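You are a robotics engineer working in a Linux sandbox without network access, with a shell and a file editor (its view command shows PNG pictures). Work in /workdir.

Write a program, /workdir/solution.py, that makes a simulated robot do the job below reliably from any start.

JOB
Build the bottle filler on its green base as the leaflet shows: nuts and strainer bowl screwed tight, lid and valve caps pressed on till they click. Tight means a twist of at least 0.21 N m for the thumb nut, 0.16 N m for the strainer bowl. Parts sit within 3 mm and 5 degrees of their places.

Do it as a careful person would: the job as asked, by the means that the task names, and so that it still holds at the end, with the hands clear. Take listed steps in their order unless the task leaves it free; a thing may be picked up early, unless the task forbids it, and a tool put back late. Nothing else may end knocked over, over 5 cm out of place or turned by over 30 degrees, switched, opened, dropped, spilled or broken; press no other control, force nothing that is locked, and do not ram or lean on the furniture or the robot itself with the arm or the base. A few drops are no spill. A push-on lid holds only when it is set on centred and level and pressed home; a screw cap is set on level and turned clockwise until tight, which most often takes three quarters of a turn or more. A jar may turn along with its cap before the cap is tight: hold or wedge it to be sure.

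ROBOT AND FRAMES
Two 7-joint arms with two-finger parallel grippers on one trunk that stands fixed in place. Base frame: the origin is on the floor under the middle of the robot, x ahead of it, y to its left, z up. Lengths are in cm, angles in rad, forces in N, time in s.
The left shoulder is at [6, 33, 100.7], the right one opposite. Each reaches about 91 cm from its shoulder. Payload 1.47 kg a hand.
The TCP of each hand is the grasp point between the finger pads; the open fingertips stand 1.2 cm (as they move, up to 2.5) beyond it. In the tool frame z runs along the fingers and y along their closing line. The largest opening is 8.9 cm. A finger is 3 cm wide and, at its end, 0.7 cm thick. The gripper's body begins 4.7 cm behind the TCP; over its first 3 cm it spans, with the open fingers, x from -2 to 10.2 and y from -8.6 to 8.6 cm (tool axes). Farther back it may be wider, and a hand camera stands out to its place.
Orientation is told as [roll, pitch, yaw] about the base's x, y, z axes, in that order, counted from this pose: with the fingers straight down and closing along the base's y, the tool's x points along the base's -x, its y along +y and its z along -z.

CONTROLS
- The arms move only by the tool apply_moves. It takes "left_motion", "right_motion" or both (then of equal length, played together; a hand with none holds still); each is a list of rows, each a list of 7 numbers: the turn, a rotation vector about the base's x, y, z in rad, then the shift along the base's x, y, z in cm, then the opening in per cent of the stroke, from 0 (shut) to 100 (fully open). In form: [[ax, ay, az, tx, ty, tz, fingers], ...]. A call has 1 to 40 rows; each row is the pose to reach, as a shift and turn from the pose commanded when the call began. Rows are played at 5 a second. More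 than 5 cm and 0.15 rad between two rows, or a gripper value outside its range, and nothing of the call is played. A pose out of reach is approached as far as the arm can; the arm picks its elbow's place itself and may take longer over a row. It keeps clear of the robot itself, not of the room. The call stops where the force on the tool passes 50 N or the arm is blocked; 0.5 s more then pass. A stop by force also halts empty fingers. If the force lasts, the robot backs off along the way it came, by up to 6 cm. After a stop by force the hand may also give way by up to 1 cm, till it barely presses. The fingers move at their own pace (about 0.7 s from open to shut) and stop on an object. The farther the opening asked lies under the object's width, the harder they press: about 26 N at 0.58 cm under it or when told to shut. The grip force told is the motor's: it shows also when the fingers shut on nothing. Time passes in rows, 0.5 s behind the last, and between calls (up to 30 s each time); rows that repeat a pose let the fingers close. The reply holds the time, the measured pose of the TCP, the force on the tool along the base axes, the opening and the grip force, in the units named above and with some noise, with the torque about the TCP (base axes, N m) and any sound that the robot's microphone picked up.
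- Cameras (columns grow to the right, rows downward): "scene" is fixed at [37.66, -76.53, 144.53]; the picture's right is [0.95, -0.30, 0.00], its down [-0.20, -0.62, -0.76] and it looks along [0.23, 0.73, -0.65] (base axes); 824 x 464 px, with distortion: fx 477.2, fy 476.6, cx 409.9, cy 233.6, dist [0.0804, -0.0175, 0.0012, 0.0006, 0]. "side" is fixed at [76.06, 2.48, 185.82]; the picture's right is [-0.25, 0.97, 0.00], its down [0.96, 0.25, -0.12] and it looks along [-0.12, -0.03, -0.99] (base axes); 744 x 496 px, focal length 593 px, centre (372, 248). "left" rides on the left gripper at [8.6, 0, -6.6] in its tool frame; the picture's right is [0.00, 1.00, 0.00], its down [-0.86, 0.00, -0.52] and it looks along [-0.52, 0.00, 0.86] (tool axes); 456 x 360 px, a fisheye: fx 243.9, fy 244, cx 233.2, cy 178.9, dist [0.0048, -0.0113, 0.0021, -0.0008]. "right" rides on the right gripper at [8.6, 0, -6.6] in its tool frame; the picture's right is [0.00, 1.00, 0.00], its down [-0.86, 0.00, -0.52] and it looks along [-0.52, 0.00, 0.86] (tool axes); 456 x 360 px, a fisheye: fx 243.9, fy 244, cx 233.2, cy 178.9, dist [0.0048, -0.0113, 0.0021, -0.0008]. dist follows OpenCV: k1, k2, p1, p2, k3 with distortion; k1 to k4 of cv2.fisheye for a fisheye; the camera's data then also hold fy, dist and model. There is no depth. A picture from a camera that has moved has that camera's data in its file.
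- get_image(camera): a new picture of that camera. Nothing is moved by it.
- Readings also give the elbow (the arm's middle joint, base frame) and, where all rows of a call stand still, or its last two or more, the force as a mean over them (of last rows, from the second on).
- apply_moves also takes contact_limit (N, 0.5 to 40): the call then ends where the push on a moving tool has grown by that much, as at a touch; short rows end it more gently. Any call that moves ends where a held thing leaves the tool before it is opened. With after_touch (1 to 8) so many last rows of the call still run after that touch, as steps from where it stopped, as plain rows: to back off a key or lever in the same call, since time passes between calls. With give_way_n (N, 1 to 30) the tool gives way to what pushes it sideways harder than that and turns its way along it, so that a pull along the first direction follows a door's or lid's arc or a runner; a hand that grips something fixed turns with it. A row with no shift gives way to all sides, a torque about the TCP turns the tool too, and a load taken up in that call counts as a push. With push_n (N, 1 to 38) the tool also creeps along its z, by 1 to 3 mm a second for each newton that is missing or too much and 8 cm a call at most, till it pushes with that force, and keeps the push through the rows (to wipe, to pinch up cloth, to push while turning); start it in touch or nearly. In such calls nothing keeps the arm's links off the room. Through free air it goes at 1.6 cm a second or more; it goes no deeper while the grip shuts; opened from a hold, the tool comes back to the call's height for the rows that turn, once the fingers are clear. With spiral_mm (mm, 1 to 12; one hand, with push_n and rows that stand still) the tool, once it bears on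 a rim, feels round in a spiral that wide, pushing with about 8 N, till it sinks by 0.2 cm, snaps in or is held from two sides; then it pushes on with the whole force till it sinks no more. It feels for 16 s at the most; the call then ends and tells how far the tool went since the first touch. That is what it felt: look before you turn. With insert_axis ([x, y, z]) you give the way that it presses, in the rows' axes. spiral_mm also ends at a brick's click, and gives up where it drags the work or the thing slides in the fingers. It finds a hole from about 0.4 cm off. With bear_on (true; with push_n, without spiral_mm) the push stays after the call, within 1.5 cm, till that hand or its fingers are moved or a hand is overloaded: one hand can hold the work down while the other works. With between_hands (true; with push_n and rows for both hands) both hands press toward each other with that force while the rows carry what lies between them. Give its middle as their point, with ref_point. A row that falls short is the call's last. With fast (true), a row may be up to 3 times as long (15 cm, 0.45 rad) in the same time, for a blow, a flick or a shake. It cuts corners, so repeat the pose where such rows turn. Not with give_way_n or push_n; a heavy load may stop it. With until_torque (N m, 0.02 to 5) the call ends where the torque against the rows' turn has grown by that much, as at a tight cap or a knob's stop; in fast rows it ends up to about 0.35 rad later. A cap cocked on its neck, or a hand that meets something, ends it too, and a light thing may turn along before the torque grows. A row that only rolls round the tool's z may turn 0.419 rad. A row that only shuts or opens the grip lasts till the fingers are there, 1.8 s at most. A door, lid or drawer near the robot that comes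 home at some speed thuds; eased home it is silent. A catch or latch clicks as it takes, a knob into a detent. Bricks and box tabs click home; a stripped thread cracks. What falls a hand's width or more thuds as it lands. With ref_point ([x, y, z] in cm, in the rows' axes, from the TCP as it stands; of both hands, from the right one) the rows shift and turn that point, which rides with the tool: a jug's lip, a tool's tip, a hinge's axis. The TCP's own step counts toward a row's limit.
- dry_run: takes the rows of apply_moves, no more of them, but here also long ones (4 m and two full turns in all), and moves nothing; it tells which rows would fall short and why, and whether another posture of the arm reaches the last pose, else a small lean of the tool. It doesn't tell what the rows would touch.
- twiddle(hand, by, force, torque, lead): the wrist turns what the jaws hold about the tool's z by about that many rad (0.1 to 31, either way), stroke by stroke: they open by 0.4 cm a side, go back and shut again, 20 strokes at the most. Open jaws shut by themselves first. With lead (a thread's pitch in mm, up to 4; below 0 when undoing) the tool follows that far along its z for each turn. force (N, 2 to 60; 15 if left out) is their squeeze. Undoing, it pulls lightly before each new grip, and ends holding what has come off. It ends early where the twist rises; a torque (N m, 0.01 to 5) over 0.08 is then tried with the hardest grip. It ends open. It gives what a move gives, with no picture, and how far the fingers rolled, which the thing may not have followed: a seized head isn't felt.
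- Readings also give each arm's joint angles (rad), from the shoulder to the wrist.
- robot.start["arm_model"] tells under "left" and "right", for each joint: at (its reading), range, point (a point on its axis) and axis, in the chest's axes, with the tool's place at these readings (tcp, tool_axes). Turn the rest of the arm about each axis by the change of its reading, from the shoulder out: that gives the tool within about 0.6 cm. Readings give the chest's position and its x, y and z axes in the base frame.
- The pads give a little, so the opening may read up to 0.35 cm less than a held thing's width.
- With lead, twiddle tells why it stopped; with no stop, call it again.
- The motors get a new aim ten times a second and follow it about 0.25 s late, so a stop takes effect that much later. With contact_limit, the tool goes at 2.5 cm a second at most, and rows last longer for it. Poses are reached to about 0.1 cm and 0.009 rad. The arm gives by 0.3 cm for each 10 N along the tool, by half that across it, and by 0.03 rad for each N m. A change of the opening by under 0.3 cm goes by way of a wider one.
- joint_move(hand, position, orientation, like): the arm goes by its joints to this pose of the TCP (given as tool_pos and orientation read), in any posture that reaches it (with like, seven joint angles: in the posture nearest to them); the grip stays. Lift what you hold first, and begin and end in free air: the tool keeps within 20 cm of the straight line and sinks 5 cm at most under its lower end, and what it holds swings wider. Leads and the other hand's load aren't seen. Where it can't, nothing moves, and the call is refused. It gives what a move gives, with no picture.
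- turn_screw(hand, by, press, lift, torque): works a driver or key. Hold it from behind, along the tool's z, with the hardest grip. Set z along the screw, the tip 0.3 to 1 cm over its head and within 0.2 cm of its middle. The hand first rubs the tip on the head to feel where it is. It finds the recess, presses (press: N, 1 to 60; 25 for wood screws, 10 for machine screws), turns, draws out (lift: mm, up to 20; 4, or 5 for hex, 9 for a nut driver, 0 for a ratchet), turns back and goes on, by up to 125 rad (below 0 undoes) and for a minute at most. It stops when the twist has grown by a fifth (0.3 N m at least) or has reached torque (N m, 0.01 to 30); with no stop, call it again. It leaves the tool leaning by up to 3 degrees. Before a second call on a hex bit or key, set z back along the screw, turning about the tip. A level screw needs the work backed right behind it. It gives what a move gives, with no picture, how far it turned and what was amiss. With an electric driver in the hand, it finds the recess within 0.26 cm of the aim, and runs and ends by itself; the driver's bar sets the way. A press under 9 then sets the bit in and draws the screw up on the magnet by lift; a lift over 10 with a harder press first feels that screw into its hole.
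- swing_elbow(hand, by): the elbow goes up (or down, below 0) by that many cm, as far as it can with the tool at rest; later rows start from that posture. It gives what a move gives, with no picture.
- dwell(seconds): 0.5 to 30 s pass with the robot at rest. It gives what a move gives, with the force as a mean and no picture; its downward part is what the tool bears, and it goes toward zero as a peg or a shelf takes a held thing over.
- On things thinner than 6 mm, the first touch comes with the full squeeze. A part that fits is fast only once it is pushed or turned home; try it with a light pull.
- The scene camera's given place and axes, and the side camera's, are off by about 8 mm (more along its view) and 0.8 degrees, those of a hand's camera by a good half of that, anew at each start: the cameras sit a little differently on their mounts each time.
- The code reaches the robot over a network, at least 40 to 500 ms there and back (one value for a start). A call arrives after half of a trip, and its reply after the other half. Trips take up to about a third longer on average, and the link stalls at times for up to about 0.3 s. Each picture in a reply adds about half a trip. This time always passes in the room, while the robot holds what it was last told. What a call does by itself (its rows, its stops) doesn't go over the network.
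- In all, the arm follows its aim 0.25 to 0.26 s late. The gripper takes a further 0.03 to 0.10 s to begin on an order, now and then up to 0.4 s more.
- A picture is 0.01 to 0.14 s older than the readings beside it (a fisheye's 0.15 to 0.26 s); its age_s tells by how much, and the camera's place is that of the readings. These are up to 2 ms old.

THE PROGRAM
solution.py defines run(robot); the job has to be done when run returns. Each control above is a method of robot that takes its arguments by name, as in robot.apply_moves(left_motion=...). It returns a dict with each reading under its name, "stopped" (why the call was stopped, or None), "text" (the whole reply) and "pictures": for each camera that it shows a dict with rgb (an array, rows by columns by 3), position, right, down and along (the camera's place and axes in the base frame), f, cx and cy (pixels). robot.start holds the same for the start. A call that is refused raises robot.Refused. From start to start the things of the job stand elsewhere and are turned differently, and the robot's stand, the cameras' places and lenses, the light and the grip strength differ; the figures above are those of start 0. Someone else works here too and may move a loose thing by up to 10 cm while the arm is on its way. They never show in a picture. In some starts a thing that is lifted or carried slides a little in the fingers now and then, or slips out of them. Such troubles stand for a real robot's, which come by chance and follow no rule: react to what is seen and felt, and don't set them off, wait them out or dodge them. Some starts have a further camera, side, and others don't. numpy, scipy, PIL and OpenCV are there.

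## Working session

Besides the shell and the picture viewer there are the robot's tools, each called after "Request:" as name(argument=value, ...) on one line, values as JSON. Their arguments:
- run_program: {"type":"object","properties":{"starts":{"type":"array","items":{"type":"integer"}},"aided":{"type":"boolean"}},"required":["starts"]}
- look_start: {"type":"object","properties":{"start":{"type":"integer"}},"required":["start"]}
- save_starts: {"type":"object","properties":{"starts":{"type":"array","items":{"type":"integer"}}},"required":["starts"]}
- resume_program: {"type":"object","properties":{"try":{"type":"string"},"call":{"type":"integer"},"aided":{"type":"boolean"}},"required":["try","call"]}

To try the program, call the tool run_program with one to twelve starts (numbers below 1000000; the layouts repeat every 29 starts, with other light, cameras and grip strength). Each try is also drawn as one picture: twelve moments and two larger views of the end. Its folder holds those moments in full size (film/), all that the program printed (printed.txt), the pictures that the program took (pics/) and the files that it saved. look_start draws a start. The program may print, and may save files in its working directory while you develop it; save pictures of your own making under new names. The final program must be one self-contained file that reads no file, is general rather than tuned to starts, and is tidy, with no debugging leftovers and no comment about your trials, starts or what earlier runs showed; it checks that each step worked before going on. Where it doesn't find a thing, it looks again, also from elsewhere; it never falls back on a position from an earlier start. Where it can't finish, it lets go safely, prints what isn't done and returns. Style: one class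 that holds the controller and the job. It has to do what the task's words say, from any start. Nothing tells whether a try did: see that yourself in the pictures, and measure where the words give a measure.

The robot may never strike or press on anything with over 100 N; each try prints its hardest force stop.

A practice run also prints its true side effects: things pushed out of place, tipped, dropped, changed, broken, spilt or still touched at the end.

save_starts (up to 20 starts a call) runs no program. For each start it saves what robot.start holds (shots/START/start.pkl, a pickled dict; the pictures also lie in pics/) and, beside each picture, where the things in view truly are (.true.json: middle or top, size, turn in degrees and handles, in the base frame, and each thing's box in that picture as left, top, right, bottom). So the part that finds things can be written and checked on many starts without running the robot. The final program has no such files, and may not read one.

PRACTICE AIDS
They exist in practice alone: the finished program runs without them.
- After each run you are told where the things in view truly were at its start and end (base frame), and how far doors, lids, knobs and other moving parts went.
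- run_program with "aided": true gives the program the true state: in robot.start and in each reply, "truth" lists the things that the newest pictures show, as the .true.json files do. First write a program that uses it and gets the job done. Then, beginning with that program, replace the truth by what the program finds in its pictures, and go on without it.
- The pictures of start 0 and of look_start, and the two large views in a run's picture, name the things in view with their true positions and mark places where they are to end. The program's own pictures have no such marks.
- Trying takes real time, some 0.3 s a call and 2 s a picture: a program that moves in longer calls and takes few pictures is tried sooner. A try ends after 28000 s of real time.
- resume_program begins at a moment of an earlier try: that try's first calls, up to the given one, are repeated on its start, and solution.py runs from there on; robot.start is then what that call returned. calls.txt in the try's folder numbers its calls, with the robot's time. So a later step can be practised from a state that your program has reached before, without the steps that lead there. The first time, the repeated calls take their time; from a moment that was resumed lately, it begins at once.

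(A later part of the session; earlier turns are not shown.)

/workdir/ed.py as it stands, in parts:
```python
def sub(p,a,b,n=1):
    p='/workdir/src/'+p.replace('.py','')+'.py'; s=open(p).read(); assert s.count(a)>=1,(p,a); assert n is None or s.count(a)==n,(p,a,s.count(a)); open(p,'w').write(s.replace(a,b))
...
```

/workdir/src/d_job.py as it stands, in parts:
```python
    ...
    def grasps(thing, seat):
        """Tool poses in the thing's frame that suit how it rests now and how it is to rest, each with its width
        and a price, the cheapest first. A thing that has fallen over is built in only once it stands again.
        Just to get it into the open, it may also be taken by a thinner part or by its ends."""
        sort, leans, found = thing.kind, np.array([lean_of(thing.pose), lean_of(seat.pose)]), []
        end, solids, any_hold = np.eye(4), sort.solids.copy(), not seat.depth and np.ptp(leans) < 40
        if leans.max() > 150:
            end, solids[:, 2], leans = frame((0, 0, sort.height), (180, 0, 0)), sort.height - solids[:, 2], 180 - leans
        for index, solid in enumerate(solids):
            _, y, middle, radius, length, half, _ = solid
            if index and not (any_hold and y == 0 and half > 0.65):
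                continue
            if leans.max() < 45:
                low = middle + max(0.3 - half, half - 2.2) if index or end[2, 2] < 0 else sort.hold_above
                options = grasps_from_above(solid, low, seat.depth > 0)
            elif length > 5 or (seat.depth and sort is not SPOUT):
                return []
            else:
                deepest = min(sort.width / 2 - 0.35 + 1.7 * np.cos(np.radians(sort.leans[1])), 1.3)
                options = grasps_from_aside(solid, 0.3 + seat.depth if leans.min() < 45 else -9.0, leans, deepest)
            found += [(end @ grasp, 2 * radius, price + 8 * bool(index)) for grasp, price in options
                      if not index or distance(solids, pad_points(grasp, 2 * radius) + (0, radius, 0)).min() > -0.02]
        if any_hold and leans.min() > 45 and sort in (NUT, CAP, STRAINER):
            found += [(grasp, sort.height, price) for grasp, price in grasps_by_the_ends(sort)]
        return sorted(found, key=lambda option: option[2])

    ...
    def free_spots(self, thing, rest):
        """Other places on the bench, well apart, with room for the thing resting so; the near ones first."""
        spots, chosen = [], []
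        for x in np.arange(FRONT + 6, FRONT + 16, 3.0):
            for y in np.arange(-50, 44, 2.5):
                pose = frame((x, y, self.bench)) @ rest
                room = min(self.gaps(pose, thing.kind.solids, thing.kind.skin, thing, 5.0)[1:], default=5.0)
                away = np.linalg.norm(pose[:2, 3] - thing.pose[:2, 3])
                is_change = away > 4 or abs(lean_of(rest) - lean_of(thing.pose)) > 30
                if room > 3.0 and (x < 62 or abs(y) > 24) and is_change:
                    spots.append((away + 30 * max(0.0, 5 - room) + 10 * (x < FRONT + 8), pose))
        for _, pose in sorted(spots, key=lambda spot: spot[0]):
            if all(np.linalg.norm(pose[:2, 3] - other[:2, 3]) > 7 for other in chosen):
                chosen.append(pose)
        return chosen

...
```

```bash
cd /workdir; cat ed.py; cat src/z_dev.py; cat build.py; cat final.py; cat mc2.py
```

```text
def sub(p,a,b,n=1):
    p='/workdir/src/'+p.replace('.py','')+'.py'; s=open(p).read(); assert s.count(a)>=1,(p,a); assert n is None or s.count(a)==n,(p,a,s.count(a)); open(p,'w').write(s.replace(a,b))
def between(p,a,b,new):
    p='/workdir/src/'+p.replace('.py','')+'.py'; s=open(p).read(); i=s.index(a); k=s.index(b,i) if b else len(s); open(p,'w').write(s[:i]+new+s[k:])


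# ---- development only
import pickle, base64, time as _time, warnings; warnings.simplefilter("ignore")
np.set_printoptions(suppress=True, precision=2, linewidth=220)
SHORT = []
QUIET = {"candidate", "view"}
def _show(x):
    if isinstance(x, Record):
        if hasattr(x, "kind"): return "%s %s%s" % (x.kind.name, _show(x.pose), _true(x))
        return "[%s agree %.2f n %d%s]" % (_show(x.pose), x.agree, x.count, " col %.2f shown %.2f" % (x.colour, x.shown) if hasattr(x, "colour") else "")
    if isinstance(x, np.ndarray) and x.shape == (4, 4):
        if x[2, 2] < -0.3: return "%s ytr %s" % (x[:3, 3], np.round(tool_angles(x), 1))
        return "%s rpy %s" % (x[:3, 3], np.round(Rotation.from_matrix(x[:3, :3]).as_euler("xyz", degrees=True), 1))
    if isinstance(x, float): return "%.2f" % x
    return str(x)
TRUTH = {"now": [], "all": {}}
NAMES = {'sample bottle': 'bottle', 'filler column': 'column', 'filling spout': 'spout'}
def _true(x):
    c = place(x.pose, (0, 0, x.kind.height / 2))
    ts = [t for t in TRUTH["now"] if NAMES.get(t["name"], t["name"]) == x.kind.name]
    if not ts: return ""
    t = min(ts, key=lambda t: np.linalg.norm(c - t["centre"]))
    d = t["centre"] - c
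    return " {T%s y%.0f t%s}" % (d, t["yaw"] + 90, t.get("tilt")) if np.linalg.norm(d) < 12 else ""
def print(*a):
    import builtins
    with open("log.txt", "a") as f: builtins.print(*a, file=f)
    if str(a[0]).startswith(("The", "Trace", "cpu", "Not", "Done")) and not (SHORT and str(a[-1]).startswith("slipped")): builtins.print(*a)
if "geo" in globals(): del print
def _note(self, *a):
    if a[0] not in QUIET: print("#%d" % getattr(self.robot, "n", 0), "%.0fs" % (self.reading or {}).get("time_s", 0), *[_show(x) for x in a])
BottleFiller.note = _note
KINDS = {k.name: k for k in (BASE, LEAFLET, RACK, PAN, NEST, BOTTLE, COLUMN, MANIFOLD, NUT, BOWL, STRAINER, LID, SPOUT, CAP)}
class Spy:
    def __init__(s, r, n=0): s.r = r; s.n = n; s.start = s.last = r.start; s.Refused = r.Refused
    def __getattr__(s, name):
        f = getattr(s.r, name)
        def g(**k):
            s.n += 1
            out = f(**k)
            if name == "get_image" and out.get("truth") is not None:
                t = out["truth"]; TRUTH["now"] = t["things"] if isinstance(t, dict) else t
                with open("truth.pkl", "ab") as ff: pickle.dump((s.n, TRUTH["now"]), ff)
            if name == "get_image":
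                h = k["camera"]
                with open("views.pkl", "ab") as ff: pickle.dump((s.n, [s.last[h + x] for x in ("_tool_pos", "_orientation", "_grip_width")]), ff)
            else:
                s.last = out
                with open("arms.pkl", "ab") as ff: pickle.dump((s.n, {k: v for k, v in out.items() if k not in ("pictures", "truth")}), ff)
                extra = [l for l in out["text"].split("\n") if not l.startswith(("left", "right", "chest", "time_s"))]
                if extra: print("#%d   > %s" % (s.n, " | ".join(extra)))
            return out
        return g
class _P(pickle.Pickler):
    def persistent_id(s, o):
        if isinstance(o, Record) and hasattr(o, "hold_above"): return o.name
        if isinstance(o, BottleFiller): return "self"
        if type(o).__name__ == "method": return "method " + o.__name__
class _U(pickle.Unpickler):
    def persistent_load(s, n): return getattr(s.j, n[7:]) if n.startswith("method ") else KINDS[n]
def _checkpoint(self, **extra):
    d = {k: v for k, v in self.__dict__.items() if k not in ("robot", "reading", "views")}
    d["dev"] = extra
    if hasattr(self.robot, "n"):
        try:
            with open("state_%04d.pkl" % self.robot.n, "wb") as f: _P(f).dump(d)
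        except Exception as e: print("Trace checkpoint", e)
BottleFiller.checkpoint = _checkpoint
def _upto(self, n):
    for _, step in list(self.steps())[self.done:n]:
        step(); self.done += 1; self.checkpoint()
BottleFiller.upto = _upto
_carry = BottleFiller.carry
def _dropping(self, hand, pose):
    thing = self.held.thing
    todo = getattr(self, "drop", {}).get(thing.kind.name)
    if todo and not getattr(thing, "dropped", False):
        share = todo.pop(0); thing.dropped = True
        if share is not None:
            path = self.route(hand, self.aim[hand], pose @ inverse(self.held.grip), self.held)
            k = max(1, int(share * len(path)))
            if k > 3: self.play(hand, path[:k - 3])
            if not self.held: return False
            part = path[max(0, k - 3):k + 3]
            rows = [[*step_to(self.aim[hand], p).tolist(), 100 * (self.opening[hand] if i < len(part) - 3 else self.held.width + 0.25) / STROKE] for i, p in enumerate(part)]
            self.call("apply_moves", **{hand + "_motion": rows})
            self.note("DROPPED", thing, share, part[-2] @ self.held.grip if self.held else "")
            thing.fell = place(thing.pose, thing.kind.middle)
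            if self.held: self.lose_held()
            self.checkpoint()
            return False
    return _carry(self, hand, pose)
BottleFiller.carry = _dropping
def _chaos(self, n, **drop):
    if drop: self.drop = {k.replace("_", " "): list(v) for k, v in drop.items()}
    for name, step in list(self.steps())[self.done:n]:
        try: step()
        except Exception as e:
            import traceback; print("Trace %d " % self.robot.n + name + " " + (repr(e) if isinstance(e, RuntimeError) else traceback.format_exc()[-400:]))
            self.checkpoint()
            if isinstance(e, ValueError): break
            if self.held: self.withdraw()
            self.things = [t for t in self.things if not t.missed]
        self.done += 1; self.checkpoint()
BottleFiller.chaos = _chaos
def _havoc(self, p):
    rnd = np.random.default_rng(int(1000 * self.measured("left")[0, 3]))
    drop = {k: [rnd.uniform(0.05, 0.98) if rnd.random() < p else None for _ in range(3)] for k in KINDS}
    SHORT.append(1); self.short = 4; self.chaos(22, **drop)
BottleFiller.havoc = _havoc
_look_for, _look_round, _screw = BottleFiller.look_for, BottleFiller.look_round, BottleFiller.fetch_nuts
def _lf(self, thing):
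    self.rounds = 0; _look_for(self, thing)
    if hasattr(thing, "fell"): print("The fall", self.robot.n, thing.kind.name, thing.__dict__.pop("fell").round(0), place(thing.pose, thing.kind.middle).round(0), "lean %.0f" % lean_of(thing.pose))
def _lr(self, *a):
    self.rounds = getattr(self, "rounds", 0) + 1
    if self.rounds > getattr(self, "short", 99): raise RuntimeError("short search " + str([t.fell.round(0) for t in self.things if hasattr(t, "fell")]))
    return _look_round(self, *a)
def _fn(self):
    _screw(self)
    for t in self.all_of(NUT): t.dropped = False
    if hasattr(self, "short"): self.drop["thumb nut"] = list(self.random.uniform(0.05, 0.98, 2))
BottleFiller.look_for, BottleFiller.look_round, BottleFiller.fetch_nuts = _lf, _lr, _fn
def restore(robot, blob):
    import io
    j = BottleFiller.__new__(BottleFiller)
    u = _U(io.BytesIO(blob)); u.j = j; j.__dict__.update(u.load()); j.robot = robot; j.reading = robot.start
    return j
RESUME = None
FRESH = "j.work()"
def run(robot):
    if RESUME:
        j = restore(Spy(robot, RESUME[0]), base64.b64decode(RESUME[1]))
        code = RESUME[2]
    else:
        j = BottleFiller(Spy(robot)); code = FRESH
    try:
        exec(code, dict(globals(), j=j))
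    except Exception:
        import traceback; print("Trace " + traceback.format_exc()[-600:]); j.checkpoint()
    print("cpu", _time.process_time(), "sim", j.reading["time_s"], "calls", j.robot.n)
"""build.py [run call [code-or-file]]  -> solution.py with the development aids"""
import sys,glob,base64,os
s=''.join(open(f).read() for f in sorted(glob.glob('/workdir/src/[a-z]_*.py')))
if len(sys.argv)==2: s=s.replace('FRESH = "j.work()"','FRESH = %r'%sys.argv[1])
if len(sys.argv)>2:
    f=[f for f in sorted(glob.glob('/workdir/runs/%s/state_*.pkl'%sys.argv[1])) if int(f[-8:-4])<=int(sys.argv[2])][-1]
    code=sys.argv[3] if len(sys.argv)>3 else "j.work()"
    if os.path.exists(code): code=open(code).read()
    s=s.replace('RESUME = None','RESUME = %r'%((int(sys.argv[2]),base64.b64encode(open(f,'rb').read()).decode(),code),))
open('/workdir/solution.py','w').write(s)
compile(s,'solution.py','exec')
"""final.py -> solution.py without the development aids"""
import glob,re,ast
s=''.join(open(f).read() for f in sorted(glob.glob('/workdir/src/[a-y]_*.py')))
out=[l for l in s.split('\n') if not re.match(r'\s*(self\.(note|checkpoint)\(|self\.results = )',l)]
s='\n'.join(out)
ast.parse(s); open('/workdir/solution.py','w').write(s)
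for i,l in enumerate(out):
    if len(l)>120: print(i+1,len(l),l.strip()[:70])
print(len(out),'lines')
"""falls from the real routes: mc2.py first count [kind]"""
from mc import *
import mc
RATIO={'round':[.5,0,3.3,6.2,1.7,4.6,5,2.6,5,0,5,3.7,2.7,.7,8,2,.6,3,1.5,1.5,.5,4.3,1,5.2,3.3,1,.5,5.4,6.7,6,2.9,1.4,.8,1.4,.3,3.2,1.4,6.8,1.2,3.6,3.4,1.4,1.5,1.7,3,1.2,0,4.5,.7,1.3,1,1.2,1.4,.3,1.8,1.3,2.4,2.8],
 'long':[0,0,3.9,2.4,1.7,.8,1.4,.5,.2,0,.3,.6,1.2,.6,1,.5,1.7,1.3,.6,.7,.4,2]}
class Stop(Exception): pass
class M3(Mock):
    def note(s,*a): pass
    def carry_out(s,plan):
        t=plan.thing; a=s.within_reach(plan.hand,shifted(t.pose,UP*(t.sunk+1.5))@plan.grasp,.3); g=shifted(plan.seat.pose@plan.turn,UP*(plan.seat.depth+.8))@plan.grasp
        p=BottleFiller.route(s,plan.hand,a,g,Record(thing=t,grip=inverse(plan.grasp),width=plan.width))
        s.trip=t,[q@inverse(plan.grasp) for q in p+[g]*4]; raise Stop
def setup(seed,name=None):
    rnd=np.random.default_rng(seed)
    name=name or rnd.choice([k for k,v in STEP.items() for _ in v]); sort=KINDS[name]; step=int(rnd.choice(STEP[name]))
    d=rnd.choice([rundir(34,s) for s in (67,68,69,70,71,72,74,75,76,77,78)]+[rundir(37,s) for s in (86,88,89,90,91,92,94,95)])
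    for f in sorted(glob.glob(d+'/state_*.pkl')):
        j=state(d,int(f[-8:-4]))
        if j.done==step: break
    j.__class__=M3; j.moves=[]; j.held=None; j.robot=Fake(j); j.reading=j.robot.reply(); j.random=np.random.default_rng(seed)
    try: list(j.steps())[step][1]()
    except Stop: pass
    t,path=j.trip; j.__class__=M2
    q=path[int(rnd.random()*len(path))]; c0=place(q,sort.middle); h=q[2,3]-j.bench
    if sort.solids[0,4]>5: lean=0
    elif sort in(SPOUT,COLUMN): lean=sort.leans[1]
    elif sort is BOTTLE: lean=rnd.choice([0,90,90,90])
    elif sort is LID: lean=rnd.choice([0,0,0,90,136])
    else: lean=rnd.choice(sort.leans)
    def gap(p): return j.gaps(p,sort.solids,sort.skin,t)[1:].min(initial=9)
    for k in range(500):
        a=rnd.uniform(0,6.283); v=np.array([np.cos(a),np.sin(a),0]); L=(1+.28*h)*rnd.choice(RATIO['long' if sort.solids[0,4]>5 or sort in(SPOUT,COLUMN) else 'round'])*rnd.uniform(.8,1.2)
        yaw=yaw_of(q)+rnd.normal()*12 if sort.solids[0,4]>5 else np.degrees(a)+90*rnd.choice([-1,1])+30*rnd.normal()
        p=frame((*c0[:2],j.bench),(0,0,yaw))@resting(sort,lean); s=0
        while s<L and gap(shifted(p,s*v))<.02: s+=.15
        if s>=L and gap(shifted(p,s*v))<.02:
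            p=shifted(p,s*v+1.03*UP)
            if 0<gap(p)<.06 and abs(place(p,sort.middle)[0]-69.5)<4.3 and abs(place(p,sort.middle)[1]-1)<16.8: break
            continue
        while s<L and gap(shifted(p,(s+.1)*v))>.01: s+=.1
        if s<L and rnd.random()<.6:
            b=rnd.exponential(1.5)
            if gap(shifted(p,(s-b)*v))>.01: s-=b
        p=shifted(p,s*v); break
    t.pose,t.sunk=p,0.; c=place(p,sort.middle)
    return j,t,step,'%d %s step %d from %s to %s lean %.0f head %.0f gap %.1f'%(seed,name,step,(q[:3,3]-74*UP).round(0),c.round(1),lean,np.degrees(np.arctan2(p[1,2],p[0,2])),gap(p))
def one(seed,name=None):
    j,t,step,head=setup(seed,name); c=place(t.pose,t.kind.middle)
    if c[0]<50.6 or c[1]<-60: return 'FLOOR',head,[],0
    t0=time.process_time(); out='OK'
    for o in j.all_of(t.kind,built=False):
        if o is not t: o.built=step!=6
    try: list(j.steps())[step][1]()
    except Exception as e:
        out='FAIL'
        if not isinstance(e,RuntimeError):
            import traceback; out+=traceback.format_exc()
    return out,head,j.moves,time.process_time()-t0
if __name__=='__main__':
    S=[int(x) for x in sys.argv[1].split(',')]
    if len(sys.argv)>2: S=range(S[0],S[0]+int(sys.argv[2]))
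    name=sys.argv[3] if len(sys.argv)>3 else None
    with Pool(2) as p: R=p.starmap(one,[(s,name) for s in S],1)
    for out,head,m,t in sorted(R,key=lambda r:(r[0],r[1].split()[1])):
        if out!='OK' or len(m)>4 or len(sys.argv)<3: print(out,head,'cpu %.0f'%t,len(m),' | '.join(m[:4]))
    print('ok',sum(r[0]=='OK' for r in R),'of',len(R),'moves',np.bincount([len(r[2]) for r in R]),'cpu',np.percentile([r[3] for r in R],[50,90,100]))
```

```bash
cd /workdir; export OMP_NUM_THREADS=1 OPENBLAS_NUM_THREADS=1; cp -r src /tmp/src_v13; python3 - <<'E'
from ed import *
sub('d_job',"if index and not (any_hold and y == 0 and half > 0.65):","if index and not (any_hold and y == 0 and half > 0.65 and abs(middle - sort.middle[2]) < 5):")
sub('d_job',"for y in np.arange(-50, 44, 2.5):","for y in np.arange(-52.5, 44, 2.5):")
sub('d_job',"if room > 3.0 and (x < 62","if room > 2.0 and (x < 62")
E
python3 build.py; time python3 mc2.py 69,112,148,43,46,62,63,92,95,125,127,133,135,137,256,23,49,108,40,2,10,91,132,262,28,84,119,13,15,89,156,179,215,225 | cut -c1-260
```

```text
FAIL 148 bottle step 4 from [70. -2.  7.] to [ 77.9 -12.2  75.5] lean 90 head 53 gap 0.6 cpu 18 0 
FAIL 127 column step 7 from [62.  1.  5.] to [63.5 -2.2 75.2] lean 90 head -89 gap 0.1 cpu 66 2 l old w3.6 (0>0) [93  0  0]>[90  0  0] | l old w3.6 (0>0) [270   0   0]>[270   0   0]
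FAIL 256 column step 8 from [ 69. -13.   5.] to [ 77.7 -12.4  75.2] lean 90 head 99 gap 1.8 cpu 23 0 
FAIL 23 drip pan step 1 from [69.  5.  8.] to [78.9  4.2 74.9] lean 0 head 0 gap 0.0 cpu 11 2 r nut w3.0 (0>0) [180  40   0]>[220  40   0] | l nut w3.0 (0>0) [160  20   0]>[130  20   0]
FAIL 49 drip pan step 1 from [68.  7.  8.] to [77.9 -0.4 74.9] lean 0 head 0 gap 0.0 cpu 17 2 l nut w3.0 (0>0) [180  40   0]>[240  40   0] | l nut w3.0 (0>0) [160  35   0]>[120  35   0]
FAIL 108 drip pan step 1 from [69.  5.  8.] to [77.3  6.4 74.9] lean 0 head 0 gap 0.3 cpu 8 2 l nut w3.0 (0>0) [120  40   0]>[110  40   0] | l nut w3.0 (0>0) [190  40   0]>[280  40   0]
FAIL 2 spout step 15 from [69.  3. 19.] to [77.9  5.7 75.1] lean 82 head 113 gap 1.6 cpu 14 0 
FAIL 91 spout step 15 from [69.  3. 19.] to [70.1  9.3 76.1] lean 82 head 21 gap 0.0 cpu 11 0 
FAIL 132 spout step 15 from [67.  3. 19.] to [79.9  1.1 75. ] lean 82 head 107 gap 9.0 cpu 15 0 
FAIL 262 spout step 17 from [70. -8. 17.] to [ 72.8 -13.7  76.1] lean 82 head -115 gap 0.0 cpu 18 1 r cap w3.0 (0>0) [280  10   0]>[200  10   0]
FAIL 28 strainer step 13 from [69.  9. 23.] to [87.7 12.5 75.9] lean 180 head 101 gap 4.6 cpu 19 0 
FAIL 84 strainer step 13 from [69.  9. 23.] to [79.3  2.4 76.2] lean 90 head -137 gap 2.6 cpu 5 0 
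FAIL 119 thumb nut step 11 from [ 70. -13.  21.] to [79.8  0.5 74.8] lean 180 head 165 gap 9.0 cpu 13 0 
FAIL 13 valve cap step 20 from [70. -8. 22.] to [75.5 -7.9 75. ] lean 180 head 104 gap 0.1 cpu 13 0 
FAIL 15 valve cap step 20 from [ 64. -20.  20.] to [ 69.3 -18.7  75. ] lean 180 head 122 gap 0.7 cpu 15 0 
FAIL 89 valve cap step 19 from [67. -3. 22.] to [79. -1. 75.] lean 180 head 113 gap 9.0 cpu 15 0 
FAIL 156 valve cap step 18 from [ 60. -38.   3.] to [ 69.5 -33.8  75.1] lean 0 head 0 gap 0.0 cpu 6 0 
FAIL 179 valve cap step 20 from [70. -8. 20.] to [78.2  0.5 75. ] lean 180 head 134 gap 2.7 cpu 15 0 
FAIL 215 valve cap step 20 from [70. -8. 20.] to [ 72.2 -18.7  75. ] lean 0 head 0 gap 0.0 cpu 8 0 
FAIL 225 valve cap step 19 from [70. -2. 20.] to [71.2  8.9 76.5] lean 90 head 159 gap 0.0 cpu 8 0 
OK 69 bottle nest step 2 from [63.  0.  7.] to [61.5 -0.2 75.4] lean 0 head 0 gap 0.1 cpu 14 3 PUSH r [271.  45.] [-0. 12.] rot 0 | l est w4.8 (0>0) [91 40  0]>[90 40  0] | l est w4.8 (0>0) [90 15  0]>[90 15  0]
OK 112 bottle step 3 from [69. -8.  7.] to [88.7 -7.1 75.5] lean 90 head -113 gap 3.8 cpu 14 4 PUSH r [187.  45.] [-2.  1.] rot -28 | r tle w3.0 (90>90) [229  44  14]>[270  45   0] | r tle w3.0 (90>0) [ 90 -26   0]>[240  64   0] | r tle w3.0 (0>0) [170   0   0
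OK 43 column step 8 from [ 72. -20.   6.] to [ 80.8 -13.4  75.2] lean 90 head 122 gap 2.0 cpu 5 4 PUSH r [212.  30.] [-2. -1.] rot 0 | r umn w2.5 (90>90) [122  26   0]>[270  26   0] | r umn w2.5 (90>0) [ 90 -26   0]>[90 64  0] | r umn w2.5 (0>0) [90  0  0]>[18
OK 46 column step 8 from [ 69. -12.   8.] to [78.1 -9.9 75.2] lean 90 head 103 gap 1.8 cpu 6 4 PUSH r [193.  30.] [-2. -1.] rot -14 | r umn w2.5 (90>90) [269  26   0]>[90 26  0] | r umn w2.5 (90>0) [ 90 -33   0]>[90 57  0] | r umn w2.5 (0>0) [180   0   0]>[270
OK 62 column step 8 from [ 69. -12.   5.] to [78.6 -8.8 75.3] lean 90 head -74 gap 1.2 cpu 5 4 PUSH r [256.  45.] [2. 1.] rot 0 | l umn w2.5 (90>90) [106  45   0]>[270  45   0] | l umn w2.5 (90>0) [270 -26   0]>[270  64   0] | l umn w2.5 (0>0) [270  30   0]>[1
OK 63 column step 8 from [ 70. -15.   7.] to [ 82.8 -12.8  75.3] lean 90 head -67 gap 9.0 cpu 19 4 PUSH r [203.  30.] [-2.  5.] rot 0 | l umn w2.5 (90>90) [113  33   0]>[270  33   0] | l umn w2.5 (90>0) [270 -33   0]>[270  57   0] | l umn w2.5 (0>0) [270  30  
OK 92 column step 8 from [ 69. -12.   8.] to [ 81.9 -10.4  75.3] lean 90 head -85 gap 9.0 cpu 10 3 PUSH r [185.  30.] [-2. -0.] rot -14 | r umn w2.5 (90>0) [261  60   0]>[270 -30   0] | r umn w2.5 (0>0) [180   0   0]>[180   0   0]
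OK 95 column step 8 from [ 70. -15.   7.] to [ 85.5 -13.2  75.3] lean 90 head -46 gap 9.0 cpu 5 4 PUSH r [224.  45.] [2. 2.] rot 0 | l umn w2.5 (90>90) [134  45   0]>[270  45   0] | l umn w2.5 (90>0) [270 -20   0]>[270  70   0] | l umn w2.5 (0>0) [270  30   0]
OK 125 column step 8 from [ 69. -12.   8.] to [83.1 -8.6 75.3] lean 90 head -72 gap 9.0 cpu 6 4 PUSH r [198.  30.] [2. 1.] rot 14 | l umn w2.5 (90>90) [123  33   0]>[270  33   0] | l umn w2.5 (90>0) [270 -26   0]>[270  64   0] | l umn w2.5 (0>0) [270  30   0]>
OK 133 column step 8 from [ 69. -12.   8.] to [ 80.4 -18.1  75.3] lean 90 head -89 gap 9.0 cpu 7 3 PUSH r [181.  15.] [2. 0.] rot -14 | r umn w2.5 (90>0) [256  60   0]>[270 -30   0] | r umn w2.5 (0>0) [180   0   0]>[270   0   0]
OK 135 column step 8 from [ 69. -12.   5.] to [ 76.6 -19.2  75.3] lean 90 head -11 gap 0.1 cpu 2 3 r umn w2.5 (90>90) [169  20   0]>[90 20  0] | r umn w2.5 (90>0) [ 90 -33   0]>[90 57  0] | r umn w2.5 (0>0) [180   0   0]>[270   0   0]
OK 137 column step 8 from [ 69. -12.   6.] to [ 66.  -19.6  75.2] lean 90 head -172 gap 0.0 cpu 1 3 r umn w2.5 (90>90) [188 -10   0]>[270 -10   0] | r umn w2.5 (90>0) [ 90 -33   0]>[90 57  0] | r umn w2.5 (0>0) [180   0   0]>[270   0   0]
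OK 40 manifold step 9 from [69.  1. 19.] to [80.2  4.  75.9] lean 0 head 0 gap 1.4 cpu 3 3 PUSH r [259.  30.] [0. 2.] rot 0 | r old w3.6 (0>0) [259  40   0]>[270  40   0] | l old w3.6 (0>0) [90 20  0]>[90 20  0]
OK 10 spout step 17 from [69. -8. 19.] to [ 73.3 -18.1  75.1] lean 82 head 10 gap 1.0 cpu 9 4 PUSH r [250.  30.] [-2. -0.] rot 0 | r out w0.8 (82>82) [192  -1 -10]>[270  -1   0] | r out w2.6 (82>0) [270  -1   0]>[240  80   0] | r out w2.6 (0>0) [260  10   0]>[
ok 14 of 34 moves [15  1  4  6  8] cpu [11.17 18.57 65.81]
real	4m4.696s
user	7m52.933s
sys	0m1.202s
```

```bash
cd /workdir; export OMP_NUM_THREADS=1 OPENBLAS_NUM_THREADS=1; time python3 mock.py 034_start67 2>&1 | tail -8 | cut -c1-200; python3 build.py
```

```text
 466 right lid [ 56. -42.] take [230.  25.] put [210.  25.] cost 10.4 -> [69.  9. 96.] cpu 1.7 len 88 high 32 gap 2.9 (56 -42 5 t25 y230) (58 -42 5 t25 y230) (59 9 5 t25 y230) (59 9 25 t25 y210) (69 9
 500 right spout [ 73. -33.] take [260.  25.] put [260.  25.] cost 12.5 -> [69.  3. 85.] cpu 2.3 len 68 high 42 gap 2.6 (73 -33 10 t25 y260) (60 -33 10 t25 y260) (63 3 10 t25 y260) (63 3 19 t25 y260) 
 539 right spout [ 73. -37.] take [250.  15.] put [240.  15.] cost 9.5 -> [69. -2. 85.] cpu 1.9 len 67 high 42 gap 2.8 (73 -37 10 t15 y250) (60 -37 10 t15 y250) (63 -2 10 t15 y250) (63 -2 19 t15 y240)
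 577 right spout [ 73. -42.] take [240.  10.] put [250.  10.] cost 9.3 -> [69. -8. 85.] cpu 1.3 len 67 high 41 gap 2.8 (73 -42 10 t10 y240) (60 -42 10 t10 y240) (63 -8 10 t10 y250) (63 -8 19 t10 y250)
 616 right valve cap [ 62. -20.] take [260.  20.] put [260.  20.] cost 12.1 -> [69.  3. 92.] cpu 3.9 len 57 high 23 gap 2.3 (62 -20 3 t20 y260) (60 -20 3 t20 y260) (59 3 3 t20 y260) (59 3 22 t20 y260)
 645 right valve cap [ 65. -27.] take [220.  10.] put [240.  10.] cost 9.3 -> [69. -2. 92.] cpu 2.8 len 56 high 36 gap 2.7 (65 -27 11 t10 y220) (60 -3 11 t10 y220) (61 -3 11 t10 y220) (60 -2 22 t10 y2
 676 right valve cap [ 65. -33.] take [190.  10.] put [260.  10.] cost 9.1 -> [69. -8. 92.] cpu 2.4 len 56 high 35 gap 2.9 (65 -33 11 t10 y190) (63 -33 11 t10 y190) (63 -8 11 t10 y190) (63 -8 22 t10 y

real	0m36.674s
user	0m35.727s
sys	0m0.535s
```

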